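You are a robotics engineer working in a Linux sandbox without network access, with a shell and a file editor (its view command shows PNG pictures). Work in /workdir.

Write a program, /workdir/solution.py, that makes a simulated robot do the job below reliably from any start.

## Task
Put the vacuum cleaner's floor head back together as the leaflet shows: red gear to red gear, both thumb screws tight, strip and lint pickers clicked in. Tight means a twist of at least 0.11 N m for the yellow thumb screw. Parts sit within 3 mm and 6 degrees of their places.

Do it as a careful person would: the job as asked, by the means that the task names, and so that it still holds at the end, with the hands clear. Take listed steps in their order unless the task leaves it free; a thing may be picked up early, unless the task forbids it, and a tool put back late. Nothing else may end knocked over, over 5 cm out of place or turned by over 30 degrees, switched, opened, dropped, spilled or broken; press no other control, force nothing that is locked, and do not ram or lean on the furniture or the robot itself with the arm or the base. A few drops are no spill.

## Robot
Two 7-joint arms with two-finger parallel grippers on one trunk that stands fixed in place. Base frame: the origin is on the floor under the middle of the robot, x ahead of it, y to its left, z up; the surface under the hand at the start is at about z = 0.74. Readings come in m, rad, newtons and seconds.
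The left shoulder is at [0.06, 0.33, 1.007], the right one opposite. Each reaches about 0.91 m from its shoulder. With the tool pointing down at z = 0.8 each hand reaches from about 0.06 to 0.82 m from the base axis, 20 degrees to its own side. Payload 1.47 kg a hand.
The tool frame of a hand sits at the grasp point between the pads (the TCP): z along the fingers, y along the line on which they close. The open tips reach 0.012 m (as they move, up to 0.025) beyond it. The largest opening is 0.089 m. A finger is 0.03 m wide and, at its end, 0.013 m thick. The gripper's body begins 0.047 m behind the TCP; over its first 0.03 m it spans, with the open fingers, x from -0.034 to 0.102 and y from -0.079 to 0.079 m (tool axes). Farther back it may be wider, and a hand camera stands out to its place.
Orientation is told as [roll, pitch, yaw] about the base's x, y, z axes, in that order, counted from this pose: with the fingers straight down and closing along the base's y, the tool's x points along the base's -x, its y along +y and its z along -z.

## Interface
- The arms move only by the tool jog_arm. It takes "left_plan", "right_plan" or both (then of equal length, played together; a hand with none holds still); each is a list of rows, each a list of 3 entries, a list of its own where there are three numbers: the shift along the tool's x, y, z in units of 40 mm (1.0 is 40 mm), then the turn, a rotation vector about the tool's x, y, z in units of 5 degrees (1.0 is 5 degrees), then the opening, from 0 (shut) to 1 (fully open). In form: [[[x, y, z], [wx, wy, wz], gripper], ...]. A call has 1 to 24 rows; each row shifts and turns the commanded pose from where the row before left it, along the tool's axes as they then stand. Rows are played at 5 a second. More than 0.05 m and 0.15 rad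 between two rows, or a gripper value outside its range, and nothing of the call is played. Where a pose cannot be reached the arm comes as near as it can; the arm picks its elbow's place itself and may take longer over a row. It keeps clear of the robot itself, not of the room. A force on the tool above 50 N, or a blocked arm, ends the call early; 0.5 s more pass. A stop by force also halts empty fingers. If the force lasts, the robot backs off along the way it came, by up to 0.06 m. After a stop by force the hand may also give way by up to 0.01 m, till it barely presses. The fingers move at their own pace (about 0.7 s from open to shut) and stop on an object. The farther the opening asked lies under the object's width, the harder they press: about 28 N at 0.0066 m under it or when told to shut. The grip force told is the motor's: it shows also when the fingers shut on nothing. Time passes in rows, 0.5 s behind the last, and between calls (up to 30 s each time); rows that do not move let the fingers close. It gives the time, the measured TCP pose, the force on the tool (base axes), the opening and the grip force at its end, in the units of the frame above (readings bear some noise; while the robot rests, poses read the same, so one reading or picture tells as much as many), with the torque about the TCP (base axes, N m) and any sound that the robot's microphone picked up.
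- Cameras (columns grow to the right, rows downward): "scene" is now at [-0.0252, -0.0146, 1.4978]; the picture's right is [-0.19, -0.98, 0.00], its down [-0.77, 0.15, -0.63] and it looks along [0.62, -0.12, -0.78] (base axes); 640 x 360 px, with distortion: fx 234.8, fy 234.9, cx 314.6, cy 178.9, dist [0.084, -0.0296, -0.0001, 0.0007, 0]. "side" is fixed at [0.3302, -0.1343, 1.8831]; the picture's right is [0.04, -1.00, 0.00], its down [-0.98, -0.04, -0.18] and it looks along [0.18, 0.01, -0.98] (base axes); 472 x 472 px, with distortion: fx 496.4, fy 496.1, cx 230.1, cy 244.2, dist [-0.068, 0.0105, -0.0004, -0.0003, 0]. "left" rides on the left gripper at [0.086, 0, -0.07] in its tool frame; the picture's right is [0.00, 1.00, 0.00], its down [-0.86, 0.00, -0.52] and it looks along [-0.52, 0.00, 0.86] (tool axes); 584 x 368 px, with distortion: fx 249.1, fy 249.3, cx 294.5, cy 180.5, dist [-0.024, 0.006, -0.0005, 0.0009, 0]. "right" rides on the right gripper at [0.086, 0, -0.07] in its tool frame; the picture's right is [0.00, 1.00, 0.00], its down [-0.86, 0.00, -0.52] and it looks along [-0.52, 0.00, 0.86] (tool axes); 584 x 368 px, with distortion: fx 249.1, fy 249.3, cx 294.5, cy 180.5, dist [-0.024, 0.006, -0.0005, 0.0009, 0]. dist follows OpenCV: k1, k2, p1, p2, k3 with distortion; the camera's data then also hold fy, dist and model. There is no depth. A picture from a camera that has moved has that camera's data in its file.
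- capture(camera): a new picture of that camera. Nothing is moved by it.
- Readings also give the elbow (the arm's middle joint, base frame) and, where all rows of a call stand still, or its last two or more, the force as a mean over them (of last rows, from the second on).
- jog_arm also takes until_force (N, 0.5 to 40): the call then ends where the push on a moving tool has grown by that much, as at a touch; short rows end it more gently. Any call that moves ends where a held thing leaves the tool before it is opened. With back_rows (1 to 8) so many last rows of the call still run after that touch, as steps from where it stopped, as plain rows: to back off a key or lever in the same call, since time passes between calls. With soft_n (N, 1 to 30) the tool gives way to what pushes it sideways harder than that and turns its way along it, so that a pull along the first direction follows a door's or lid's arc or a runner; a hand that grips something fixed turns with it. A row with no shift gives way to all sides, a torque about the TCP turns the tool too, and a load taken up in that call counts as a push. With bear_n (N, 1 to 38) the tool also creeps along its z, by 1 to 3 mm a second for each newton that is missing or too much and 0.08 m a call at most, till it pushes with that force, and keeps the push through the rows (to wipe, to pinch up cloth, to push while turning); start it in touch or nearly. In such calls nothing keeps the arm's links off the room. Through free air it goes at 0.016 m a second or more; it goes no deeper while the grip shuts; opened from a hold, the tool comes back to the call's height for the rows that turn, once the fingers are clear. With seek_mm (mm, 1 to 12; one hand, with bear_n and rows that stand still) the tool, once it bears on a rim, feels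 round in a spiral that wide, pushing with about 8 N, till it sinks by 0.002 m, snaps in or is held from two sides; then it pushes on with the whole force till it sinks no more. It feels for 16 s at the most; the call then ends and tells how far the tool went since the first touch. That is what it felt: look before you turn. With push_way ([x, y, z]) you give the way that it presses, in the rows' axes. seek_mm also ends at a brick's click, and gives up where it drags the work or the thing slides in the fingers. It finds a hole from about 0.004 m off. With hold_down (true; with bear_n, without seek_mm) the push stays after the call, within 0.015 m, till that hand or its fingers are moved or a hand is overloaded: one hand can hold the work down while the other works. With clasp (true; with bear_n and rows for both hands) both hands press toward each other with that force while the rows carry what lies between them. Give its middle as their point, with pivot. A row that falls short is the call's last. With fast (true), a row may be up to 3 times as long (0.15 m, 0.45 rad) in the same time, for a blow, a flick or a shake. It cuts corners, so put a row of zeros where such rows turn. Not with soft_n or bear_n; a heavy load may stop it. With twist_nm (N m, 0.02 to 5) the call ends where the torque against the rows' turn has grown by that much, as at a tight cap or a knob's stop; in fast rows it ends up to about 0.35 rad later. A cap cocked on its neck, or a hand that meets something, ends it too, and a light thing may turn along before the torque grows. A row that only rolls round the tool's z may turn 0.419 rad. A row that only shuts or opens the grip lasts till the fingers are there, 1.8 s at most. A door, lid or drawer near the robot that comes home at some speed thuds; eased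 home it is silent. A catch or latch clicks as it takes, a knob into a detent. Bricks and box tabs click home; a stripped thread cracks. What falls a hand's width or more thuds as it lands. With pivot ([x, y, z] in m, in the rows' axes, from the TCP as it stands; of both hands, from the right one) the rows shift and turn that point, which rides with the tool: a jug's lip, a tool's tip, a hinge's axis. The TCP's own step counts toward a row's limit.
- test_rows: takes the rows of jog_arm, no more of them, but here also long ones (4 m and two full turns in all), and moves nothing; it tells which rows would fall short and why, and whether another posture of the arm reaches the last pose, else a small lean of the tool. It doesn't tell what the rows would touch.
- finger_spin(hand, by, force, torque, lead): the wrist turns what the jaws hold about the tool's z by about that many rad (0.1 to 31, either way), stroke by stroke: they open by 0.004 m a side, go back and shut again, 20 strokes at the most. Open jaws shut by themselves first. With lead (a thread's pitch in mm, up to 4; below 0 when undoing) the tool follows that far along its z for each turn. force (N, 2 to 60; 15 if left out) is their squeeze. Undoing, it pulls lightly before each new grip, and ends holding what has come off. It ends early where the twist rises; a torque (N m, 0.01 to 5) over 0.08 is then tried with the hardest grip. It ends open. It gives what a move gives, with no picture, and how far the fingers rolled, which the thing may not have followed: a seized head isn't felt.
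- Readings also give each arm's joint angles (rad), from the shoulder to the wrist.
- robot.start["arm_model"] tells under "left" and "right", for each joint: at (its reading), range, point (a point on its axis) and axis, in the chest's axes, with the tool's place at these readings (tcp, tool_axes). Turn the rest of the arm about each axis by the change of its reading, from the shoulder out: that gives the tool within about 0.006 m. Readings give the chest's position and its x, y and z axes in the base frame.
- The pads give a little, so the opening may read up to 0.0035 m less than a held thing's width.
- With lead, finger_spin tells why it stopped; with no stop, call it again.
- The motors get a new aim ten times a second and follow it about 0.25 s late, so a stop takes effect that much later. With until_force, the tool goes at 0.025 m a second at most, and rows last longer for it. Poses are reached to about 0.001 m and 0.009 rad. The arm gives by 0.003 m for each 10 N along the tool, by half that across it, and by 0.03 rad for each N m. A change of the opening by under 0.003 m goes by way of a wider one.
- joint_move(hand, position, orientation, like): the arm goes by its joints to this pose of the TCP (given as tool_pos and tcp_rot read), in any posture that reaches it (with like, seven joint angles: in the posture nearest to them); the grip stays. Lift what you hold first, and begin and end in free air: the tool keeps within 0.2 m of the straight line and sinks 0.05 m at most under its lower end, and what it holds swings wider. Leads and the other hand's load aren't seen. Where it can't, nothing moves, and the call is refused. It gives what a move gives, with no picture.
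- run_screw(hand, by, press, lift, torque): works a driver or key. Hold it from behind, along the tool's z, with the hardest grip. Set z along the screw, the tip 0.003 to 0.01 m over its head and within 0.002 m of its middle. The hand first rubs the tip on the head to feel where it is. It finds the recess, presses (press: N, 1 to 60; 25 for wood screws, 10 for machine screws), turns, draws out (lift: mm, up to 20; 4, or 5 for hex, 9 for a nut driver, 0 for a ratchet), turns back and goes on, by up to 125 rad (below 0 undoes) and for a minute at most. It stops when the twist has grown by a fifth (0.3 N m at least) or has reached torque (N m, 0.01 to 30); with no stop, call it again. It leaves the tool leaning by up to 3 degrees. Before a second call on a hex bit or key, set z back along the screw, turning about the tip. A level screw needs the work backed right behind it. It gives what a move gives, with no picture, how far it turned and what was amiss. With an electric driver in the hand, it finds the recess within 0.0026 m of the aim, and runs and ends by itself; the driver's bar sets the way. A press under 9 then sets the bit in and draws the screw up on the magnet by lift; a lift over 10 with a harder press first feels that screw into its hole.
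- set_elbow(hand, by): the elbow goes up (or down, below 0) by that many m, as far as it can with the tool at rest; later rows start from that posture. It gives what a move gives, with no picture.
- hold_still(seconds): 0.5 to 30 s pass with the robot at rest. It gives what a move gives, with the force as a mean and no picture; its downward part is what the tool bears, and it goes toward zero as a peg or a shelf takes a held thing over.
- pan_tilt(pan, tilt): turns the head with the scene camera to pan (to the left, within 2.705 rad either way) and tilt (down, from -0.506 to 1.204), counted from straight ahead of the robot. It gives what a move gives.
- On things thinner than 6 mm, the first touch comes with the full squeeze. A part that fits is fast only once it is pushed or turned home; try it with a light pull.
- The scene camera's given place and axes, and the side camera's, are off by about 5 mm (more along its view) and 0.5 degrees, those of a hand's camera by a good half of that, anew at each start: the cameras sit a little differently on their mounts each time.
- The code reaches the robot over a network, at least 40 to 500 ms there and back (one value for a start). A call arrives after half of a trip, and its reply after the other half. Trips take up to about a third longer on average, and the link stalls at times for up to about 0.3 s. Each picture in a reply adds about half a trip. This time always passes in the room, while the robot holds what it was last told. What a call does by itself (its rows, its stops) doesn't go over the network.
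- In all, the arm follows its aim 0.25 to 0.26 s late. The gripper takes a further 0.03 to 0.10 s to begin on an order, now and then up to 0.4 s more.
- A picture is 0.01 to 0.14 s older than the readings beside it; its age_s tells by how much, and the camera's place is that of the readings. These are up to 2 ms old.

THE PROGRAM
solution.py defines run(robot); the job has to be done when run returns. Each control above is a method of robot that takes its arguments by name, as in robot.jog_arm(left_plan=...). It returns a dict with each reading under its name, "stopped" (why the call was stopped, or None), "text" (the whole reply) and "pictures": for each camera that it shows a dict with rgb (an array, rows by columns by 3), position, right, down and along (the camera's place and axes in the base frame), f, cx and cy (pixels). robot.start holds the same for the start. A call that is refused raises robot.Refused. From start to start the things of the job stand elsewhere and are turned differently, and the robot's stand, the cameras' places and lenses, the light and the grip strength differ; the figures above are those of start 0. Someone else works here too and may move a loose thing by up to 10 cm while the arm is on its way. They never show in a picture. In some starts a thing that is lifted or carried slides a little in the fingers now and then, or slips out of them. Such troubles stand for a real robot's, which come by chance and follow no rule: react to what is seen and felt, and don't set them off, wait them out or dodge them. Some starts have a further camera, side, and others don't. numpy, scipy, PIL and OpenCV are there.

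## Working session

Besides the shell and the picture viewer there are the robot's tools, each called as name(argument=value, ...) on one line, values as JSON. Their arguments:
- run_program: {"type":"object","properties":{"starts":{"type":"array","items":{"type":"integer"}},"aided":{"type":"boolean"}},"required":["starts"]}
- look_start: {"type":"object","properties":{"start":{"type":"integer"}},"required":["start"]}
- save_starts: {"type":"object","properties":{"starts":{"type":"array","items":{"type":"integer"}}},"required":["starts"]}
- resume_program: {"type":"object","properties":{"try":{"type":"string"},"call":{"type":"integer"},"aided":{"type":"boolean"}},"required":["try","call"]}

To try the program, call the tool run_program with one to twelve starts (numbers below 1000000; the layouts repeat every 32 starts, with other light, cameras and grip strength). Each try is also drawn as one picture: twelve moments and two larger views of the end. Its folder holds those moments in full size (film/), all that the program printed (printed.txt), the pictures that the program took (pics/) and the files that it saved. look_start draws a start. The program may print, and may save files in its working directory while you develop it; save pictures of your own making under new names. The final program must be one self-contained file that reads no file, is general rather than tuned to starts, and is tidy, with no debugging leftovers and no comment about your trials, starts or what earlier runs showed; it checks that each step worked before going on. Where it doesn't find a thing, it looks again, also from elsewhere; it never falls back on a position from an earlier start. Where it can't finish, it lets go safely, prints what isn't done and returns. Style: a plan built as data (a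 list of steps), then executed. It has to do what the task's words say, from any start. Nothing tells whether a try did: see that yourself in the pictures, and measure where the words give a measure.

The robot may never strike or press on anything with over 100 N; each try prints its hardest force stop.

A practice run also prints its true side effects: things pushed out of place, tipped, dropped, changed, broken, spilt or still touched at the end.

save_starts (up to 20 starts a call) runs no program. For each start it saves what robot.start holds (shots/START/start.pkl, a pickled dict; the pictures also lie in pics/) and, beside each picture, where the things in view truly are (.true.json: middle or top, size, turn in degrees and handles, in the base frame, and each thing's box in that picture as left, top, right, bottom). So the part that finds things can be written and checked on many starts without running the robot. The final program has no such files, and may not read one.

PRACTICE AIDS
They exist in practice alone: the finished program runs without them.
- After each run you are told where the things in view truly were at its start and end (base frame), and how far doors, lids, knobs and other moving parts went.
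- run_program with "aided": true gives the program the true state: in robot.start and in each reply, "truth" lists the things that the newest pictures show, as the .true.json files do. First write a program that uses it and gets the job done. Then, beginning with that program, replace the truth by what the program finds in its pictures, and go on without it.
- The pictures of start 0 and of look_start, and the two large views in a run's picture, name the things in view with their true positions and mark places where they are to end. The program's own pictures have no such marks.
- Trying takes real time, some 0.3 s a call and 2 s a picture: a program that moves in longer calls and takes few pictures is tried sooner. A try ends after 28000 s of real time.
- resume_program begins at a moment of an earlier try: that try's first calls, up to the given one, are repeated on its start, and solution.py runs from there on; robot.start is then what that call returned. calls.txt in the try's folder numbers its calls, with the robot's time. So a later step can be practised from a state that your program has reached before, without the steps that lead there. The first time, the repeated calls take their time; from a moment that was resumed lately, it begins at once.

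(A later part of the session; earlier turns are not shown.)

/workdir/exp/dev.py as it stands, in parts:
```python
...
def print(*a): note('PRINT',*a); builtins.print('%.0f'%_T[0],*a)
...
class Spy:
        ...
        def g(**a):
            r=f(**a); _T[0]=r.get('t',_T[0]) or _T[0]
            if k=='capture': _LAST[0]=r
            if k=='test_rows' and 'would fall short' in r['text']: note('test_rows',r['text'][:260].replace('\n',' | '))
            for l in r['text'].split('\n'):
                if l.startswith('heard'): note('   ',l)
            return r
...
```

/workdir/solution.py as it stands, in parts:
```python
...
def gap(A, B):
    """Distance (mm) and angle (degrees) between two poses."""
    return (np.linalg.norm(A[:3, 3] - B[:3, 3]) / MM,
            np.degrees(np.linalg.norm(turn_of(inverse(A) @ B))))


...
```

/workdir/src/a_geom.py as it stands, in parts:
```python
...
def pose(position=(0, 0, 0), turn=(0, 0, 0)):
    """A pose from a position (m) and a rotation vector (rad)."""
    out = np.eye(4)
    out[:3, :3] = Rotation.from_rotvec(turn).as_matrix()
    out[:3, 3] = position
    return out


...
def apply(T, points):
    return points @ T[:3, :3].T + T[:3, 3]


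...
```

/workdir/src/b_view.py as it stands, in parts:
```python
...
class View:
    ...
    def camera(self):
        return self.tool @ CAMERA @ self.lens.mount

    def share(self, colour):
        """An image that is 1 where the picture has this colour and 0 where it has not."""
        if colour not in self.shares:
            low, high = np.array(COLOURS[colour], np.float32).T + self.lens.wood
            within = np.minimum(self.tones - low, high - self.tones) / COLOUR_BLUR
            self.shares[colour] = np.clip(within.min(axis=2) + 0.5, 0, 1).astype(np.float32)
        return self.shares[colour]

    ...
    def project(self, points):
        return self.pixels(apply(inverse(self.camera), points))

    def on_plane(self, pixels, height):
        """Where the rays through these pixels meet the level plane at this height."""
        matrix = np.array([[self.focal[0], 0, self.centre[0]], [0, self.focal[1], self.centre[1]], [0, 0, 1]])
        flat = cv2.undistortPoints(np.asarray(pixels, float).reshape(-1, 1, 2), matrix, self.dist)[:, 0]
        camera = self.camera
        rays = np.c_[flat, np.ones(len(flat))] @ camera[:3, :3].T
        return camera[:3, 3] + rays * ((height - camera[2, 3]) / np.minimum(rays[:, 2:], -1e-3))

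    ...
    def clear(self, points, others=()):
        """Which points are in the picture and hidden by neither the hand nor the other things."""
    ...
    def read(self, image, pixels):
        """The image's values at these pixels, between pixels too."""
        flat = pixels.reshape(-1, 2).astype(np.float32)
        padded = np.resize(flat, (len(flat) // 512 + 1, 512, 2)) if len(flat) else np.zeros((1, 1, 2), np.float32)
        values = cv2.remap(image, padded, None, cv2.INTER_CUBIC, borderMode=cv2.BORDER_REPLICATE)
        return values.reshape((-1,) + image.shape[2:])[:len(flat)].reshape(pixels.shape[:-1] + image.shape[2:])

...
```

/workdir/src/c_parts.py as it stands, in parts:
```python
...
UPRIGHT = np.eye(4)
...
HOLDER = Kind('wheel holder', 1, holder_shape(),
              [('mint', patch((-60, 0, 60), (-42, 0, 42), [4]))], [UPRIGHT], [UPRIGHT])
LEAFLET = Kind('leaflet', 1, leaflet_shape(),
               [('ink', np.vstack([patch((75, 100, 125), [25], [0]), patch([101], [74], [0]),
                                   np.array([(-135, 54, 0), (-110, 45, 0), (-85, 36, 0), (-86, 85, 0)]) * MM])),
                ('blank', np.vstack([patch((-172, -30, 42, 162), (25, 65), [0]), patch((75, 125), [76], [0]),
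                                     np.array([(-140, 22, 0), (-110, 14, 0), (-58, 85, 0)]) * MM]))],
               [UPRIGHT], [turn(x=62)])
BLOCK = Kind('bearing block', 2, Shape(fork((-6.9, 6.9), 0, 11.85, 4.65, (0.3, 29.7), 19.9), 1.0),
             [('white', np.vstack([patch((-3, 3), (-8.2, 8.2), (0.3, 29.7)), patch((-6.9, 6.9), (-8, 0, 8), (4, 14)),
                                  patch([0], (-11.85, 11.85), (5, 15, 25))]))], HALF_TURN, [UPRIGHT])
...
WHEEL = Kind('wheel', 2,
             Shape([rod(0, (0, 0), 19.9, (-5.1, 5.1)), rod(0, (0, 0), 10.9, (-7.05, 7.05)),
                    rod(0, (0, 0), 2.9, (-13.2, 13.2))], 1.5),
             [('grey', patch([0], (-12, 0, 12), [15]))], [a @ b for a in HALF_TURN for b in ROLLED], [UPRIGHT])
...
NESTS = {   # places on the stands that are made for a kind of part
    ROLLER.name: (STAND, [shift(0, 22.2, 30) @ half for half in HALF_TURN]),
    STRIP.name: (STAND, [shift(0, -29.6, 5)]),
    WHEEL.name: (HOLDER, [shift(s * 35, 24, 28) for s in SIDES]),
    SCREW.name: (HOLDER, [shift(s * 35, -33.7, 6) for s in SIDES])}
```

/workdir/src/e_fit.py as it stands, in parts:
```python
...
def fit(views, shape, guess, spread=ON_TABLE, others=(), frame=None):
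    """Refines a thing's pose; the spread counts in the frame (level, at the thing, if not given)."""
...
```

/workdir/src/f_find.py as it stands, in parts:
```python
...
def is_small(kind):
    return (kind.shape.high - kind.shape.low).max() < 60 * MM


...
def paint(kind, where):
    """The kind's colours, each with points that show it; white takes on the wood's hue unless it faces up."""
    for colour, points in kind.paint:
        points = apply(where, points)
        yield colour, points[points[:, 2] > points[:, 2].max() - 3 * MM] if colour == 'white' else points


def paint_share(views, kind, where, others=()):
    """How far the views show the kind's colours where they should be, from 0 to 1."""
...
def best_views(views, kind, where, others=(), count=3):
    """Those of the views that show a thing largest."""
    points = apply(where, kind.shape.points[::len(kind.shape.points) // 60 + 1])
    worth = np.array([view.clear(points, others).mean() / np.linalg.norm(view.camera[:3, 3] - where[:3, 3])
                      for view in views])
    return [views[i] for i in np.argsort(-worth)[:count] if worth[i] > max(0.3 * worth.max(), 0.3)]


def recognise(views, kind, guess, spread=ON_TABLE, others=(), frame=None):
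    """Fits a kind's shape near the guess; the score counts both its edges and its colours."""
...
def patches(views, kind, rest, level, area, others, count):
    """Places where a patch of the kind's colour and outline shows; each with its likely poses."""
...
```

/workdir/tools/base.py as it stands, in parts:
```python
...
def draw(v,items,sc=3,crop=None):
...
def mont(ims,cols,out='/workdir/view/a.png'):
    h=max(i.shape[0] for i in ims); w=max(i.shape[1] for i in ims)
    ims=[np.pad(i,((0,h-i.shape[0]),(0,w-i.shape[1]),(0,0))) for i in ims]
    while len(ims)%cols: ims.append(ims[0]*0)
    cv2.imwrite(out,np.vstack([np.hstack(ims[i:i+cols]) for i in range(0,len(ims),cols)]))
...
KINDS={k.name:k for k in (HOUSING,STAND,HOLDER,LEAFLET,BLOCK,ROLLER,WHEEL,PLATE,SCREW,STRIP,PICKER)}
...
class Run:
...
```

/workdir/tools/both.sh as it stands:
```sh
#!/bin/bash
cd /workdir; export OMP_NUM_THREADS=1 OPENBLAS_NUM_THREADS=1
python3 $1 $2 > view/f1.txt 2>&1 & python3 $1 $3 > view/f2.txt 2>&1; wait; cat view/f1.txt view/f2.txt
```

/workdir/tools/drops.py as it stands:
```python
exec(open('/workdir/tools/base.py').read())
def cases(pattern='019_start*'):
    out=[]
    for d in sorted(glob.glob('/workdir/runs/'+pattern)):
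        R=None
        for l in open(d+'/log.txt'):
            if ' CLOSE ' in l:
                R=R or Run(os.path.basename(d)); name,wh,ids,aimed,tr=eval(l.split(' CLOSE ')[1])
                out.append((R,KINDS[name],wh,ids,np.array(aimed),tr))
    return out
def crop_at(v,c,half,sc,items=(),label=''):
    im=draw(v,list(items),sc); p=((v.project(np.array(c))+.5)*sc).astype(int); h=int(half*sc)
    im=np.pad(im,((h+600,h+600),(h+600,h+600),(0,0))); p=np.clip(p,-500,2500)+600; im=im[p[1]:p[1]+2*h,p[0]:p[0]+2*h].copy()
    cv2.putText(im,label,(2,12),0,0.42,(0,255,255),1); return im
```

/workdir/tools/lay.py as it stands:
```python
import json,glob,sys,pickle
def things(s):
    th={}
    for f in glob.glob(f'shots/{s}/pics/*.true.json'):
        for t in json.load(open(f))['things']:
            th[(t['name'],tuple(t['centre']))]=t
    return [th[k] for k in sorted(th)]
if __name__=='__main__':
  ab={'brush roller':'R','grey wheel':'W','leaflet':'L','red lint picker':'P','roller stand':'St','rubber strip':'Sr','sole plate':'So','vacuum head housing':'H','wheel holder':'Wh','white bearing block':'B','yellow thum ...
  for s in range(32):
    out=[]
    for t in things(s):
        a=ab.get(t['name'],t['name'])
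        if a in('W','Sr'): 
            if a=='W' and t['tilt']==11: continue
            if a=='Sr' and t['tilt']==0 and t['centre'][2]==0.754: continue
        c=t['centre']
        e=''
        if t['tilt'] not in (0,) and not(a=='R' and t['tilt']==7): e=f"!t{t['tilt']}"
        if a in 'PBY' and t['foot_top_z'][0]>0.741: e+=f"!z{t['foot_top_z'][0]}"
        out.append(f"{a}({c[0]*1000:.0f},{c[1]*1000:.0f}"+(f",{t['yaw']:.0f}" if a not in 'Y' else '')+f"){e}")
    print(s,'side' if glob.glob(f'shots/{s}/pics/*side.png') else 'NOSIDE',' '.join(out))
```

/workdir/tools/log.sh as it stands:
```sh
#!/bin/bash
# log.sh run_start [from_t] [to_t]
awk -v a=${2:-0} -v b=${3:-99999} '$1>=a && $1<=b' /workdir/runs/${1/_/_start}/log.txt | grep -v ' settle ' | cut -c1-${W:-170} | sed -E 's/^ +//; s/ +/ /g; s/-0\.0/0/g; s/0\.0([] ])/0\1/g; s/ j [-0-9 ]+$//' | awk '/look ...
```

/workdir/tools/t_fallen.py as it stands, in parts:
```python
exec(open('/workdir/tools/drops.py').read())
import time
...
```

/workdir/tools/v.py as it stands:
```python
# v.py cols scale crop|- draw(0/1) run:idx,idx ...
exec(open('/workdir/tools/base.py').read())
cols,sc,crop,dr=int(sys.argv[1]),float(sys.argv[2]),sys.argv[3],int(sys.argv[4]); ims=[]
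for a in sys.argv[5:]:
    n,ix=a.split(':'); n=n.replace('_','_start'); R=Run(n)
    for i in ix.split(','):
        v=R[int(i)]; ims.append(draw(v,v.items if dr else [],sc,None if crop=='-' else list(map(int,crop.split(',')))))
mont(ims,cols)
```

```bash
cd /workdir && cat tools/t_plan.py; cat exp/e10.py; ls runs; ls shots | head -40 | tr '\n' ' '
```

```text
exec(open('/workdir/tools/base.py').read())
import time
KK=dict(housing=HOUSING,leaflet=LEAFLET,plate=PLATE,stand=STAND,holder=HOLDER,roller=ROLLER,strip=STRIP,wheel=WHEEL,screw=SCREW,picker=PICKER,block=BLOCK)
class Th:
    def __init__(s,k,p): s.kind,s.pose=k,p
    @property
    def body(s): return s.kind.shape,s.pose
class Rb: pass
steps=[(BLOCK,[shift(s*117,-36.5,4.5) for s in SIDES],7),(ROLLER,[shift(0,-36.5,28.5)],4),(WHEEL,[shift(s*55,41.45,30.2) for s in SIDES],3),(PLATE,[shift(z=27)],3),
 (SCREW,[shift(s*111,41.45,22+6) for s in SIDES],4),(STRIP,[shift(0,2.4,37)],0),(PICKER,[shift(s*21.4,41.45,37) for s in SIDES],0)]
for s in map(int,sys.argv[1:]):
    rb=Rb(); rb.start=pickle.load(open(f'/workdir/shots/{s}/start.pkl','rb')); arms=[Arm(rb,h) for h in('right','left')]
    T=survey_views(s)[1] if s<12 else truth_poses(_lay.things(s))
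    if 'leaflet' not in T: T['leaflet']=[pose((T['roller'][0][0,3]+(.06 if s!=27 else .015),T['roller'][0][1,3]-.05,.74))@turn(z=-90)] if s!=16 else []
    th=[Th(KK[n],t@KK[n].rests[0]) for n in T for t in T[n]]; H=T['housing'][0]; out=[]; t0=time.time()
    for k,seats,lg in steps:
        parts=[t for t in th if t.kind is k]
        M={(i,j):(moves(arms,p,H@x,lg,.74,[o.body for o in th if o is not p])+[None])[0] for i,p in enumerate(parts) for j,x in enumerate(seats)}
        if len(parts)<len(seats): continue
        perm=min(itertools.permutations(range(len(seats))),key=lambda q:sum(M[i,j].cost if M[i,j] else 30 for i,j in enumerate(q)))
        out.append(k.name.split()[-1][:3]+':'+','.join(f"{M[i,j].arm.side[0]}{M[i,j].cost:.0f}" if M[i,j] else 'XXX' for i,j in enumerate(perm)))
        for i,j in enumerate(perm): parts[i].pose=H@seats[j]
    print(s,' '.join(out),'%.0fs'%(time.time()-t0),flush=True)

def run(robot):
    b=Bench(robot); dev_start(b)
    rng=np.random.default_rng(int(robot.start['left_tool_pos'][0]*1e5))
    survey(b)
    names={'brush roller':'brush roller','wheel':'grey wheel','lint picker':'red lint picker','rubber strip':'rubber strip','sole plate':'sole plate','bearing block':'white bearing block','thumb screw':'yellow thumb screw'}
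    parts=[t for k in (WHEEL,BLOCK,SCREW,PICKER,STRIP,ROLLER,PLATE) for t in b.all(k)]
    for n,t in enumerate(parts):
        try:
            k=t.kind
            mv=best_move(b.arms,t,raised(t.pose,0),0,b.table,b.bodies(t))
            if not mv: note('no move',k.name); continue
            arm=mv.arm
            take(b,mv)
            u=rng.random()
            if u<0.4 or (k is PLATE and u<0.6): p=apply(b.housing.pose,np.array([rng.uniform(-.12,.12),rng.uniform(-.06,.06),0])); wh='housing'
            elif u<0.55: p=apply(b.all(HOLDER)[0].pose,np.array([rng.uniform(-.06,.06),rng.uniform(-.05,.05),0])); wh='holder'
            else:
                p=b.free_spots(arm.pose[:3,3])[rng.integers(4,20)][:3,3]; wh='table'
            here=arm.pose@arm.load.held
            d=(p-here[:3,3])*(1,1,0); d=d/np.linalg.norm(d)
            goal=moved(arm.aim,(p-here[:3,3])*(1,1,0)+0.03*d); goal=arm.drawn_in(goal)
            goal[2,3]=b.clearing(goal,arm.carried(),25)
            over,desc=b._route(arm,goal,0,goal)
            arm.play(over[:-5]); 
            rows=arm._rows(over[-5:])
            for r in rows[1:]: r[2]=(arm.load.width+8)/89
            arm.asked=arm.load.width+8
            arm.call('jog_arm',**{arm.side+'_plan':rows}); arm.resync()
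            note('LETGO',k.name,wh,show(arm.pose@arm.load.held)); arm.load=None
            arm.move(raised(arm.aim,40),20)
            p=np.array([p[0],p[1],.74])
            def where(view):
                tr=[x for x in (_LAST[0].get('truth') or []) if x['name']==names[k.name] and all(np.linalg.norm(np.array(x['centre'][:2])-o.pose[:2,3])>0.012 for o in b.all(k))]
                return min(tr,key=lambda x:np.linalg.norm(np.array(x['centre'])-p)) if tr else None
            tr=where(b.glance(arm,p,0.28 if is_small(k) else 0.38,35,15))
            note('FAR',len(_LOOKS)-1,k.name,tr)
            if not tr: continue
            c=np.array(tr['centre']); ids=[]
            arm=min(b.arms,key=lambda a:np.linalg.norm((c-a.shoulder)[:2])-(0.1 if a is arm else 0))
            aimed=c+rng.normal(0,.006,3)
            for facing,slant in ((30,28),(130,20),(280,25),(80,30),(330,30),(190,10)):
                try: v=b.glance(arm,aimed,0.16 if is_small(k) else 0.28,facing,slant)
                except Trouble as e: continue
                ids.append(len(_LOOKS)-1); tr=where(v) or tr
                if len(ids)==3: break
            note('CLOSE',repr((k.name,wh,ids,aimed.round(4).tolist(),tr)))
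        except Trouble as e:
            print(k.name,e)
            for a in b.arms:
                a.resync(); a.grip(40); a.load=None
002_start1
004_start1
005_start0
006_start0
007_start7
008_start7
009_start30
010_start30
011_start30
012_start19
012_start4
013_start0
013_start1
013_start10
013_start11
013_start2
013_start3
013_start4
013_start5
013_start6
013_start7
013_start8
013_start9
014_start0
014_start2
014_start3
014_start5
015_start3
016_start2
017_start0
017_start2
017_start3
017_start5
018_start0
018_start10
018_start11
018_start12
018_start13
018_start5
018_start8
018_start9
019_start14
019_start15
019_start17
019_start21
0 1 10 11 12 13 14 15 16 17 18 19 2 20 21 22 23 24 25 26 27 28 29 3 30 31 4 5 6 7 8 9 
```

```bash
cd /workdir && cat > tools/t_leads.py <<'EOF'
exec(open('/workdir/tools/drops.py').read())
import time
def fars():
    out=[]
    for d in sorted(glob.glob('/workdir/runs/019_start*')):
        R=None
        for l in open(d+'/log.txt'):
            if ' FAR ' in l:
                R=R or Run(os.path.basename(d)); r=l.split(' FAR ')[1]; i=int(r.split()[0]); r=r.split(' ',1)[1]
                j=r.find('{'); 
                if j<0: continue
                out.append((R,KINDS[r[:j].strip()],i,eval(r[j:])))
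    return out
LIKE={'white':('white','grey','mint','ink'),'grey':('grey','mint','white','ink'),'dark':('dark','ink'),'red':('red','ink'),'yellow':('yellow','ink')}
ims=[]
for n,(R,k,i,tr) in enumerate(fars()):
    v=R[i]; c=np.array(tr['centre']); col=k.paint[0][0]
    dec=[t.body for t in v.things if t.kind.paint[0][0] in LIKE[col]]
    tgt=v.on_plane(v.centre,.74)[0]
    res=[]
    for oth in (dec,[t.body for t in v.things if t.kind is k or t.kind is LEAFLET]):
        L=[g[0] for g in patches([v],k,UPRIGHT,.74,(tgt,(.22,.22) if is_small(k) else (.3,.3)),oth,8)]
        d=[np.linalg.norm(p[:2,3]-c[:2])*1e3 for p in L]
        res.append(' '.join(('*%.0f'%x if x<25 else '%.0f'%x) for x in d))
    print(n,k.name,'z%.0f t%d'%(c[2]*1e3-740,tr['tilt']),'|',' | '.join(res))
    if k in (BLOCK,WHEEL):
        im=draw(v,[],1); s=v.share(col)>.5; e=cv2.dilate(s.astype(np.uint8),np.ones((3,3)))>s; im[e]=(255,0,255); cv2.circle(im,tuple(v.project(c).astype(int)),22,(0,255,0),1); cv2.putText(im,f'{n} {k.name}',(4,30),0,.5,(0,255,255),1); ims.append(im)
mont(ims[:12],3)
EOF
export OMP_NUM_THREADS=1 OPENBLAS_NUM_THREADS=1; time python3 tools/t_leads.py
```

```text
0 wheel z13 t91 | 584 510 574 | 584 510 574
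1 wheel z20 t25 | *4 | *4
2 bearing block z19 t0 | 34 *3 278 233 269 | 34 *3 278 233 269
3 bearing block z15 t0 | *3 | *3
4 thumb screw z9 t58 | *8 | *8
5 thumb screw z12 t180 | 205 *11 | 205 *11
6 lint picker z10 t90 | *1 137 246 | *1 137 246
7 lint picker z7 t0 | *3 *7 | *3 *7
8 rubber strip z23 t90 | *2 250 199 200 167 69 72 336 | *2 250 199 200 167 69 228 72
9 brush roller z34 t14 | *16 182 303 230 129 152 91 272 | *16 182 303 230 129 152 91 272
10 sole plate z40 t2 | *9 95 83 | *9 95 83
11 wheel z20 t12 | *6 | *6
12 wheel z13 t87 | 229 *10 247 236 232 216 *10 250 | 229 *10 247 236 232 216 *10 250
13 bearing block z17 t62 | *6 205 115 110 239 187 183 243 | *6 205 115 110 239 187 183 243
14 bearing block z19 t0 | *1 65 164 260 254 | *1 65 164 260 254
15 thumb screw z16 t0 | *2 | *2
16 thumb screw z11 t90 | *10 | *10
17 lint picker z10 t90 | *4 120 | *4 120
18 lint picker z7 t0 | *1 | *1
19 rubber strip z9 t0 | 109 *7 285 64 261 174 188 327 | 109 *7 285 132 64 261 174 188
20 brush roller z34 t14 | 383 255 261 337 *14 438 60 285 | 383 255 261 337 *14 438 60 285
21 sole plate z39 t2 | *6 80 83 | *6 80 83
22 wheel z13 t67 | *10 *13 *6 | *10 *13 *6
23 wheel z13 t67 | *21 *21 | *21 *21
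24 bearing block z16 t90 | *0 190 254 | *0 190 254
25 bearing block z19 t48 | *6 241 228 57 114 | *6 241 228 114
26 thumb screw z15 t90 | *13 214 118 133 | *13 214 118 133
27 thumb screw z29 t22 | *2 85 | *2 85
28 lint picker z7 t0 | *1 | *1
29 lint picker z11 t0 | *2 | *2
30 rubber strip z29 t91 | 134 *10 256 114 203 88 83 | 134 *10 256 114 203 88 83
real	0m11.177s
user	0m10.177s
sys	0m0.283s
```

```bash
cd /workdir && grep -H -B2 -A1 "housing sought" runs/01[4-8]*/log.txt | grep -v "look #" | cut -c6-150 | head -30; echo; for d in runs/01[78]*; do awk -v d=$d '/===== sole/{f=1} /===== thumb/{f=0} f&&/ housing /{s=s" "$NF} END{print d,s}' $d/log.txt; done; echo; grep -h "confirm" runs/01[789]*/log.txt | awk '{k=$3; s[k]=s[k]" "$NF} END{for(k in s) print k,s[k]}'
```

```text
018_start10/log.txt- 395.3 housing [0.0 0.0 0.0][0.0 0.0 -0.0] 0.00
018_start10/log.txt: 406.5 housing sought [23.2 -1.8 0.0][0.0 0.0 10.9] 0.07
018_start10/log.txt: 414.0 housing sought [23.2 -1.8 0.0][0.0 0.0 10.9] 0.07
018_start10/log.txt- 414.0 PRINT   the housing is not to be seen

018_start10/log.txt- 457.6 housing [0.6 6.9 0.0][0.0 0.0 -0.0] 0.00
018_start10/log.txt: 469.0 housing sought [2.1 4.7 0.0][0.0 0.0 0.3] 0.09
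018_start10/log.txt: 476.1 housing sought [2.1 4.7 0.0][0.0 0.0 0.3] 0.09
018_start10/log.txt- 476.1 PRINT   the housing is not to be seen

018_start10/log.txt- 521.5 housing [0.7 6.6 0.0][0.0 0.0 0.1] 0.36
018_start10/log.txt: 532.8 housing sought [2.0 4.6 0.0][0.0 0.0 0.4] 0.11
018_start10/log.txt: 540.1 housing sought [2.0 4.6 0.0][0.0 0.0 0.4] 0.11
018_start10/log.txt- 540.1 PRINT   the housing is not to be seen

018_start10/log.txt- 586.4 housing [0.4 3.7 0.0][0.0 0.0 -0.1] 0.00
018_start10/log.txt: 597.8 housing sought [2.4 4.6 0.0][0.0 0.0 0.3] 0.11
018_start10/log.txt: 603.8 housing sought [2.4 4.6 0.0][0.0 0.0 0.3] 0.11
018_start10/log.txt- 603.8 PRINT   the housing is not to be seen

018_start10/log.txt- 652.0 housing [0.7 6.0 0.0][0.0 0.0 0.1] 0.00
018_start10/log.txt: 663.6 housing sought [1.6 4.8 0.0][0.0 0.0 0.3] 0.11
018_start10/log.txt: 670.0 housing sought [1.6 4.8 0.0][0.0 0.0 0.3] 0.11
018_start10/log.txt- 670.0 PRINT   the housing is not to be seen

018_start10/log.txt- 715.4 housing [0.6 6.0 0.0][0.0 0.0 0.0] 0.34
018_start10/log.txt: 726.5 housing sought [2.0 4.7 0.0][0.0 0.0 0.3] 0.11
018_start10/log.txt: 732.7 housing sought [2.0 4.7 0.0][0.0 0.0 0.3] 0.11
018_start10/log.txt- 732.7 PRINT   the housing is not to be seen


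runs/017_start0  0.73 0.63 0.64
runs/017_start2  0.86 0.41 0.73
runs/017_start3  0.81 0.80 0.74
runs/017_start5 
runs/018_start0  0.80 0.63 0.74
runs/018_start10  0.48 0.00 0.07 0.07 seen 0.00 0.09 0.09 seen 0.36 0.11 0.11 seen 0.00 0.11 0.11 seen 0.00 0.11 0.11 seen 0.34 0.11 0.11 seen
runs/018_start11  0.75 0.79 0.78 0.73
runs/018_start12 
runs/018_start13  0.67 0.39 0.69
runs/018_start5  0.69 0.27 0.27 0.27 seen 0.56 0.49 0.62 0.55
runs/018_start8  0.79 0.59 0.68
runs/018_start9 

lint  0.85 0.88 0.83 0.83 0.81 0.00 0.84 0.75 0.86 0.87 0.84 0.88 0.88 0.84 0.85 0.84
wheel  0.46 0.48 0.37 0.41 0.55 0.56 0.66 0.59 0.52 0.50 0.52 0.49 0.47 0.57 0.49 0.67 0.27 0.49 0.40 0.51 0.32 0.50 0.39 0.52 0.26 0.49 0.40 0.51 0.31 0.48 0.39 0.51 0.29 0.46 0.33 0.30 0.36 0.43 0.63 0.65 0.33 0.47 0.44 0.42 0.50 0.41 0.50 0.54 0.61 0.67 0.59 0.79 0.57 0.57 0.58 0.61 0.44 0.46 0.39 0.54 0.36 0.38
roller  0.53 0.78 0.49 0.61 0.60
thumb  0.75 0.68 0.81 0.75 0.80 0.83 0.79 0.78 0.71 0.45 0.69 0.60 0.88 0.72 0.72 0.78 0.64 0.59 0.76 0.79 0.71 0.78
rubber  0.83 0.84 0.81 0.78 0.82 0.79 0.82 0.83
bearing  0.59 0.75 0.87 0.73 0.66 0.55 0.68 0.68 0.53 0.65 0.61 0.64 0.81 0.51 0.70 0.47 0.41 0.47 0.49 0.58 0.64 0.47 0.66 0.62 0.71 0.55 0.61 0.71 0.39 0.66 0.66 0.48 0.44
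brush  0.69 0.68 0.52 0.67 0.51 0.51 0.53 0.52 0.61 0.66 0.43 0.32 0.54 0.64 0.66 0.65
sole  0.05 0.74 0.72 0.60 0.73 0.69 0.74 0.74 0.74 0.76 0.76 0.63 0.67 0.68 0.69 0.67 0.68 0.70
```

```bash
cd /workdir && tools/log.sh 018_11 | cut -c1-140 | awk 'NR>22' | head -120
```

```text
90 ===== bearing blocks into their sockets
90 TAKE bearing block left cost 0.7 lean 0 [699.2 193.8 740][0 0 120.6]
#12l 126.5 confirm bearing block [0.2 0.8 0][0 0 -0.6] 0.81
132.9 shut [-0.3 -0.1 -0.7][0.2 -0.1 0.1] F [0 -0.1 0.2] w 24.0 
#13l 133.9 memorise [-1.3 0.1 1.1][0.1 0 -0.2]
135.5 carry lean 0 stop 0.0
#14l 140.3 follow [-0.3 0 0.5][-0.1 0.5 0] score 0.71 gain 0.02 of 0.72
140.3 housing [0 -0.1 0][0 0 0] 0.60
#15l 144.2 follow [-0.6 -0.1 0.7][-0.1 -2.7 0] score 0.63 gain 05 of 0.58
144.2 housing [0.3 -0.2 0][0 0 0] 0.65
147.6 hover [1.0 0.2 15.8][-0.1 0 0.1] F [0.2 0 0.4] w 24.0 
149.4 touch [-0.4 0.6 9.4][-0.1 0 0.1] F [-0.6 -0.1 0.1] w 24.0 STOP
151.3 bear [0.6 -0.2 -0.4][-0.1 -0.3 0.1] F [-2.1 1.8 6.5] w 24.0 
#16l 156.2 housing [0 -0.8 0][0 0 0] 0.61
156.2 SEATED bearing block [0.1 0.2 -0.1][-0.2 0 -0.1] 0.69
156.2 TAKE bearing block left cost 7.9 lean 20 [794.8 44.8 740][0 0 152.8]
#17l 168.5 confirm bearing block [-0.2 0.6 0][0 0 -1.5] 0.51
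177.4 shut [0.3 -0.6 0.1][-0.2 0.2 0] F [0.1 -0.1 0.3] w 23.9 
#18l 178.4 memorise [-0.5 0.1 1.4][-0.2 -0.5 0]
179.9 carry lean 20 stop 0.0
#19l 183.3 follow [-0.8 0 0.8][0 0.1 0.1] score 0.62 gain 0.01 of 0.59
189.1 hover [-0.1 0.2 13.9][0 -0.1 0] F [-0.1 -0.6 0] w 23.9 
191.8 touch [0.9 -0.1 0.1][0 0 0] F [-0.1 0.3 0.4] w 23.9 STOP
195.4 TAKE bearing block right cost 1.5 lean 0 [590.5 -9.9 740][0 0 -4.1]
#20r 207.8 confirm bearing block [0.6 1.2 0][0 0 0.7] 0.70
213.4 shut [0.1 0.2 0.5][0 -0.2 0.1] F [0.2 0.1 0.3] w 24.0 
#21r 214.3 memorise [-1.1 0.3 0.8][-0.1 -1.0 0.1]
216.0 carry lean 0 stop 7.0
#22r 220.6 follow [-0.6 -0.3 0.6][-0.1 0.5 0.1] score 0.83 gain 0.07 of 0.70
220.6 housing [0.2 0.7 0][0 0 -0.2] 0.70
#23r 224.5 follow [-0.5 -0.3 0.5][-0.1 0.6 0] score 0.80 gain 0.13 of 0.71
224.5 memorise [-1.1 0.3 0.8][-0.2 -1.0 0.2]
224.5 housing [0.1 -0.3 0][0 0 0.1] 0.72
225.7 hover [0.1 0.2 15.5][-0.1 -0.1 0.3] F [0.3 0.6 0.3] w 24.0 
227.4 touch [-0.2 0.2 8.8][-0.1 -0.1 0.2] F [0.1 0.1 -0.3] w 24.0 STOP
229.3 bear [0.7 0.4 1.4][0.1 -0.5 0.2] F [-2.5 -0.1 7.2] w 24.0 
#24r 234.0 housing [2.1 0.5 0][0 0 0.6] 0.71
234.0 SEATED bearing block [-0.3 0 0][0.1 -0.2 0.1] 0.85
234.0 ===== roller into the blocks, red gear to red gear
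234.0 TAKE brush roller right cost 1.0 lean 10 [769.3 -182.7 770][0 0 -85.6]
#25r 239.7 confirm brush roller [0.7 0.3 0][0 0 0] 0.51
248.5 shut [0.3 -0.5 -0.6][0 0 0.3] F [-0.4 0 0.3] w 30 
#26r 249.5 memorise [-0.3 0.2 -0.9][0 -0.6 0]
251.0 carry lean 0 stop 0.0
#27r 254.9 follow [0.4 0 -0.2][0 0.3 0] score 0.65 gain 04 of 0.62
254.9 housing [-0.1 -0.3 0][0 0 -0.1] 0.71
#28r 258.8 follow [0.3 0 -0.8][0 0.4 0] score 0.65 gain 04 of 0.66
258.8 housing [0 0.2 0][0 0 0] 0.78
261.4 hover [-0.4 0 15.9][0.1 0.2 0] F [0.1 -0.7 -1.1] w 30 
263.8 touch [0.9 -1.0 -0.1][0 0.2 0] F [-1.1 0.6 1.7] w 30 
#29r 268.4 housing [-0.4 -0.1 0][0 0 0.1] 0.73
268.4 SEATED brush roller [0.3 0.1 -1.6][-0.1 0 -0.3] 0.33
268.4 ===== wheels into their forks
268.4 TAKE wheel left cost 0.9 lean 0 [700.3 100.2 768.0][0 0 -87.9]
#30l 279.7 confirm wheel [0.6 0.5 0][0 0 -1.7] 0.49
286.3 shut [-1.0 -0.3 0.7][-0.4 0 0] F [0.7 0.1 -0.1] w 15.8 
#31l 287.2 memorise [-0.3 -0.3 1.1][0.1 0 -0.1]
288.8 carry lean 0 stop 0.0
290.8 PRINT the left hand was held up on its way: stopped in row 7 (left hand): the held thing left the tool; the commanded pose is now the 
290.8 DROPPED wheel [645.2 5.7 876.7][-1.9 -179.9 0.4]
#32l 294.5 confirm wheel holder [-2.3 -0.4 0][0 0 0.5] 0.47
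294.5 spot wheel [699.0 100.5 768.0][0 0 -87.2] 0.42
294.5 spot wheel [701.8 30.8 768.0][0 0 -86.9] 0.26
294.5 spot wheel [681.1 99.9 764.7][0 0 164.2] 0.08
#33l 305.1 confirm wheel holder [0.4 0.2 0][0 0 0.1] 0.57
305.1 spot wheel [698.8 100.2 768.0][0 0 -88.8] 0.51
305.1 spot wheel [702.4 30.9 768.0][0 0 -86.1] 0.27
305.1 TAKE wheel left cost 0.9 lean 0 [698.8 100.2 768.0][0 0 -88.8]
#34l 309.4 confirm wheel [0.3 0.2 0][0 0 0] 0.49
314.2 shut [-0.2 0.1 -0.2][-0.2 -0.1 -0.3] F [0 -0.1 0.3] w 15.5 
#35l 315.2 memorise [-0.4 0 0.5][0 -0.1 0.1]
316.8 carry lean 0 stop 0.0
#36l 320.8 follow [0.1 0.2 -0.2][0 0.1 0.1] score 0.52 gain -0.23 of 0.53
320.8 housing [0.1 0.1 0][0 0 0.1] 0.62
#37l 324.5 follow [0.3 0 -0.3][-0.1 0.1 0.2] score 0.54 gain 07 of 0.73
324.5 housing [0 -0.1 0][0 0 0] 0.68
325.6 hover [0 -0.3 18.8][0 -0.2 -0.1] F [0.5 0.1 -0.3] w 15.5 
328.7 touch [-0.5 0.6 0][0 -0.2 -0.1] F [-0.1 -0.4 0.2] w 15.5 STOP
#38l 333.2 housing [0.1 0 0][0 0 0] 0.64
333.2 SEATED wheel [0 0.3 0.8][0 0 -0.2] 0.54
333.2 TAKE wheel right cost 2.6 lean 10 [703.1 30.7 768.0][0 0 -87.7]
#39r 347.8 confirm wheel [-1.3 0.3 0][0 0 -1.1] 0.67
355.8 shut [-0.2 0.3 -0.7][-0.1 -0.1 -0.3] F [0 0.2 0.2] w 15.4 
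#40r 356.8 memorise [0.5 0.1 -0.3][-0.1 0.1 0.1]
358.4 carry lean 0 stop 0.0
#41r 363.5 follow [-0.4 0.1 0.4][0 -0.3 -0.1] score 0.58 gain 08 of 0.76
363.5 housing [-0.1 0.4 0][0 0 0] 0.80
#42r 367.1 follow [-0.2 0.1 0.2][0 -0.2 -0.1] score 0.57 gain 08 of 0.77
367.1 housing [0 0.1 0][0 0 0] 0.81
368.2 hover [0 -0.2 19.7][0.2 0.2 0] F [0 -0.7 0.1] w 15.4 
370.9 touch [0 -1.2 0.3][0.1 0.1 0] F [-1.2 1.1 2.9] w 15.4 
#43r 375.6 housing [-0.1 0.1 0][0 0 -0.1] 0.82
375.6 SEATED wheel [-0.2 -0.7 -0.1][0.2 0 0.1] 0.67
375.6 ===== sole plate onto the housing
375.6 TAKE sole plate right cost 1.0 lean 0 [646.9 -525.6 740][0 0 120.9]
#44r 386.7 confirm sole plate [0.5 0.3 0][0 0 0] 0.63
393.4 shut [0.2 -0.1 -0.3][-0.3 0.1 -0.3] F [-0.2 0.2 0.2] w 12.3 
#45r 394.4 memorise [-0.2 0.2 0.1][0.4 -0.2 -0.1]
395.9 carry lean 0 stop 1.5
#46r 402.0 follow [-0.6 -0.1 1.9][0.1 4.7 0.2] score 0.70 gain 0.26 of 0.61
402.0 memorise [0.4 0.2 0][0.4 -0.2 -0.2]
402.0 housing [0 -0.2 0][0 0 0.2] 0.75
402.0 carry lean 4 stop 1.5
#47r 404.8 follow [0 0 0][0 0 0] score 0.73 gain 00 of 0.94
404.8 housing [-0.5 -0.6 0][0 0 -0.2] 0.79
#48r 408.0 follow [0 0 0][0 0 0] score 0.72 gain 00 of 0.91
408.0 housing [0.2 0 0][0 0 0] 0.78
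409.2 hover [-0.2 0 19.4][-0.1 0 -0.1] F [-0.3 -0.9 -1.1] w 11.7 
411.8 touch [0.7 0.3 0.6][0 -0.2 -0.1] F [-1.2 -0.2 1.9] w 11.7 
#49r 416.3 housing [0.2 0.7 0][0 0 0] 0.73
416.3 SEATED sole plate [0 0 0.4][0 0 0] 0.74
416.3 ===== thumb screws in and tight
416.3 TAKE thumb screw right cost 0 lean 0 [537.1 130.9 740][0 0 0]
#50r 421.5 confirm thumb screw [0.2 0 0][0 0 0] 0.71
429.4 shut [-0.4 -0.5 0.3][0 0 0] F [0 -0.3 0.3] w 21.6 
#51r 430.3 memorise [-0.6 0.1 0.5][0 -0.3 0]
431.8 carry lean 0 stop 0.0
#52r 436.6 follow [-1.4 0.1 2.2][0 -7.0 0] score 0.70 gain -0.20 of 0.54
436.6 housing [0.6 0.2 0][0 0 0] 0.75
#53r 440 follow [-1.2 0.1 1.8][0 -4.7 0] score 0.68 gain -0.14 of 0.61
```

```bash
cd /workdir && tools/log.sh 018_10 365 400 | cut -c1-150; tools/log.sh 018_10 440 460 | cut -c1-150;  tools/log.sh 018_5 | awk '/===== sole/{f=1} /===== thumb/{f=0} f' | cut -c1-150 | head -24
```

```text
#38r 369.0 housing [0 0 0][0 0 0.1] 0.56
369.0 SEATED wheel [0.1 -0.2 0.8][0 0 0.3] 0.59
369.0 ===== sole plate onto the housing
369.0 TAKE sole plate right cost 0.4 lean 0 [600.8 -529.1 740][0 0 -0.6]
#39r 375.6 confirm sole plate [-0.6 0 0][0 0 -0.1] 0.69
382.6 shut [-0.3 0.1 -0.7][-0.1 0 0.1] F [0.1 0.4 0.2] w 11.6 
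#40r 383.7 memorise [0.1 0.1 -0.7][0 -0.2 0]
385.9 carry lean 0 stop 3.0
#41r 391.1 follow [0.1 0.1 -0.1][0 -0.1 0] score 0.72 gain 0.03 of 0.73
391.1 housing [-0.6 -4.8 0][0 0 -0.2] 0.48
#42r 395.3 follow [0.1 0.1 -0.1][0 -0.1 0] score 0.70 gain 01 of 0.68
395.3 housing [0 0 0][0 0 0] 0.00
#46r 442.9 confirm sole plate [0.1 0.3 0][0 0 0] 0.74
449.8 shut [-0.3 0.2 -1.0][0.1 0.1 0] F [-0.2 -0.1 0.2] w 11.2 
#47r 450.9 memorise [-0.2 0.3 -0.4][0.1 -0.1 0]
453.0 carry lean 0 stop 3.0
#48r 457.6 follow [0.1 -0.1 -0.1][0 -0.1 0.1] score 0.73 gain 02 of 0.73
457.6 housing [0.6 6.9 0][0 0 0] 0.00
371.2 ===== sole plate onto the housing
371.2 TAKE sole plate right cost 0.5 lean 0 [615.2 -496.9 740][0 0 -150.2]
#40r 376.7 confirm sole plate [-0.4 -0.5 0][0 0 0] 0.68
382.4 shut [-0.5 -0.1 0.2][-0.1 -0.1 -0.2] F [-0.1 0.1 0.1] w 12.1 
#41r 383.4 memorise [-0.4 -0.1 0][0 -0.1 -0.2]
385.0 carry lean 0 stop 1.5
#42r 389.2 follow [0.1 0.2 -0.1][0.2 -0.1 0] score 0.66 gain 09 of 0.55
389.2 housing [0 -0.5 0][0 0 -0.1] 0.69
#43r 392.6 follow [0.1 0.2 -0.1][0.3 -0.1 0] score 0.66 gain 09 of 0.53
392.6 housing [0.2 -0.9 0][0 0 0.1] 0.27
#44r 396.8 housing sought [0.2 -0.9 0][0 0 0.1] 0.27
#45r 401.0 housing sought [0.2 -0.9 0][0 0 0.1] 0.27
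401.0 PRINT the housing is not to be seen
401.0 carry lean 0 stop 0.0
#46r 412.0 follow [-0.3 0.4 1.9][0.4 4.4 0] score 0.63 gain 0.13 of 0.47
412.0 memorise [-0.4 -0.1 0][0 -0.1 -0.2]
416.4 hover [0.2 -0.1 14.4][0.1 -0.3 0] F [0.3 0.4 -1.7] w 11.2 
418.9 touch [-0.3 0.4 -0.1][0 -0.2 0] F [-0.8 0.1 1.4] w 11.2 STOP
422.5 TAKE sole plate right cost 0.8 lean 0 [604.4 -421.6 740][0 0 23.6]
#47r 430.1 confirm sole plate [-0.6 0.3 0][0 0 -0.2] 0.69
437.5 shut [-0.2 0.4 -0.3][-0.4 0.1 -0.3] F [-0.4 0 0.2] w 12.1 
#48r 438.5 memorise [0.1 -0.1 0.2][0 -0.3 -0.1]
440 carry lean 0 stop 1.5
#49r 445.1 follow [-0.1 0.1 1.7][-0.3 4.1 0.1] score 0.65 gain 0.30 of 0.67
```

```bash
cd /workdir && python3 tools/v.py 2 1.3 - 0 018_10:41,42,48 018_5:43 018_11:47,48
```

```text
(no output)
```

View /workdir/view/a.png

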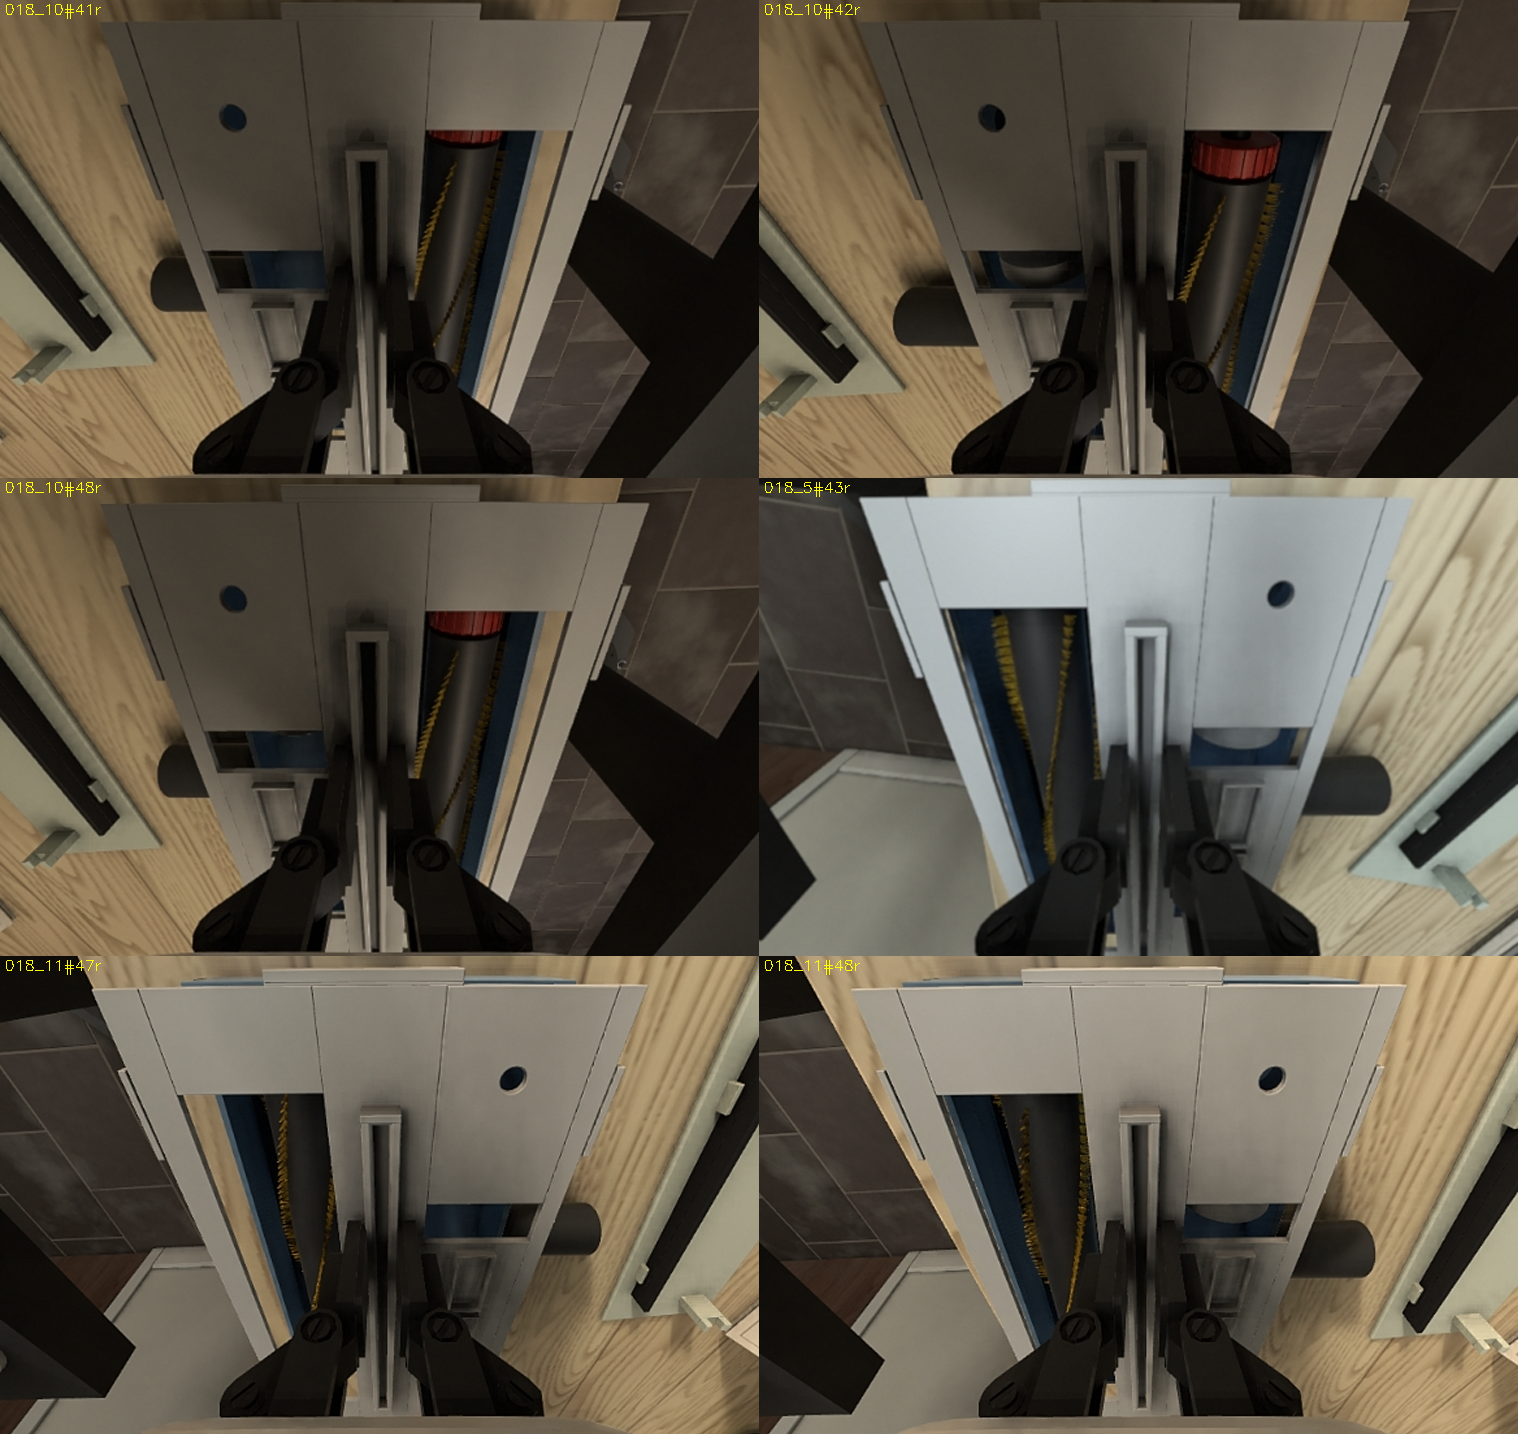

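```bash
cd /workdir && cat > tools/t_nest.py <<'EOF'
exec(open('/workdir/tools/base.py').read())
res={0:[],1:[]}; hs=[]
for name in sys.argv[1:]:
    R=Run(name.replace('_','_start'))
    H=None
    for i,d in enumerate(R.L):
        hold=[p for n,p,s in d['things'] if n=='wheel holder']
        if not hold or d['load']: continue
        v=R[i]; H=[t for t in v.things if t.kind is HOLDER][0]
        if np.linalg.norm(v.camera[:3,3]-H.pose[:3,3])>0.33 or not best_views([v],HOLDER,H.pose): continue
        hp,hsq=recognise([v],HOLDER,H.pose,(9,9,0,0,0,3),[t.body for t in v.things if t is not H]); 
        cl=v.clear(apply(H.pose,HOLDER.shape.points)).mean()
        if cl>0.5: hs.append('%.2f/%.1f'%(hsq,gap(hp,H.pose)[0]))
        W=[t for t in v.things if t.kind is WHEEL]
        if len(W)<2: continue
        for nest in NESTS['wheel'][1]:
            P=hp@nest; w=[t for t in W if gap(t.pose,P)[0]<8]; oth=[t.body for t in v.things if t not in w]
            if v.clear(apply(P,WHEEL.shape.points),oth).mean()<0.5: continue
            f=fit([v],WHEEL.shape,P,(3,3,0,0,0,2),oth); res[bool(w)].append((f.score,paint_share([v],WHEEL,f.pose,oth),gap(f.pose,P)[0]))
print('holder',' '.join(hs[::2]))
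for k in (1,0):
    a=np.array(res[k]); print(k,len(a)); 
    for nm,c in (('edge',a[:,0]),('paint',a[:,1]),('prod',a[:,0]*a[:,1]),('gap',a[:,2])): print('  ',nm,np.percentile(c,[0,5,25,50,75,95,100]).round(2))
EOF
tools/both.sh tools/t_nest.py "018_0 018_5 018_8 018_9 018_10" "018_11 018_12 018_13 017_0 017_2 017_3"
```

```text
holder 0.63/2.0 0.57/0.9 0.61/1.1 0.43/0.8 0.40/1.5 0.68/0.5 0.50/0.4 0.54/0.1 0.65/0.7 0.75/0.9 0.61/1.3 0.59/0.8 0.58/0.9 0.72/0.7
1 19
   edge [0.32 0.41 0.49 0.54 0.62 0.74 0.77]
   paint [1. 1. 1. 1. 1. 1. 1.]
   prod [0.32 0.41 0.49 0.54 0.62 0.74 0.77]
   gap [0.22 0.28 0.38 0.49 0.67 0.81 1.06]
0 19
   edge [0.09 0.09 0.1  0.14 0.15 0.21 0.25]
   paint [0.   0.   0.   0.   0.   0.   0.04]
   prod [0.   0.   0.   0.   0.   0.   0.01]
   gap [1.29 1.35 1.92 3.19 3.51 3.86 4.25]
holder 0.57/0.5 0.57/0.5 0.57/0.7 0.59/0.5 0.65/2.0 0.49/0.9 0.51/1.6 0.50/1.1 0.52/1.1 0.49/1.0 0.51/1.0 0.48/0.7 0.51/1.5 0.46/1.5 0.56/1.1 0.55/1.1 0.61/0.6 0.64/0.4 0.62/0.3 0.71/0.7 0.67/0.1 0.66/0.4 0.66/0.8
1 40
   edge [0.3  0.3  0.42 0.53 0.65 0.81 0.89]
   paint [1. 1. 1. 1. 1. 1. 1.]
   prod [0.3  0.3  0.42 0.53 0.65 0.81 0.89]
   gap [0.07 0.1  0.22 0.36 0.52 0.62 2.46]
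0 17
   edge [0.11 0.13 0.14 0.18 0.22 0.28 0.36]
   paint [0. 0. 0. 0. 0. 0. 0.]
   prod [0. 0. 0. 0. 0. 0. 0.]
   gap [0.77 1.24 2.91 3.42 3.66 4.67 4.69]
```

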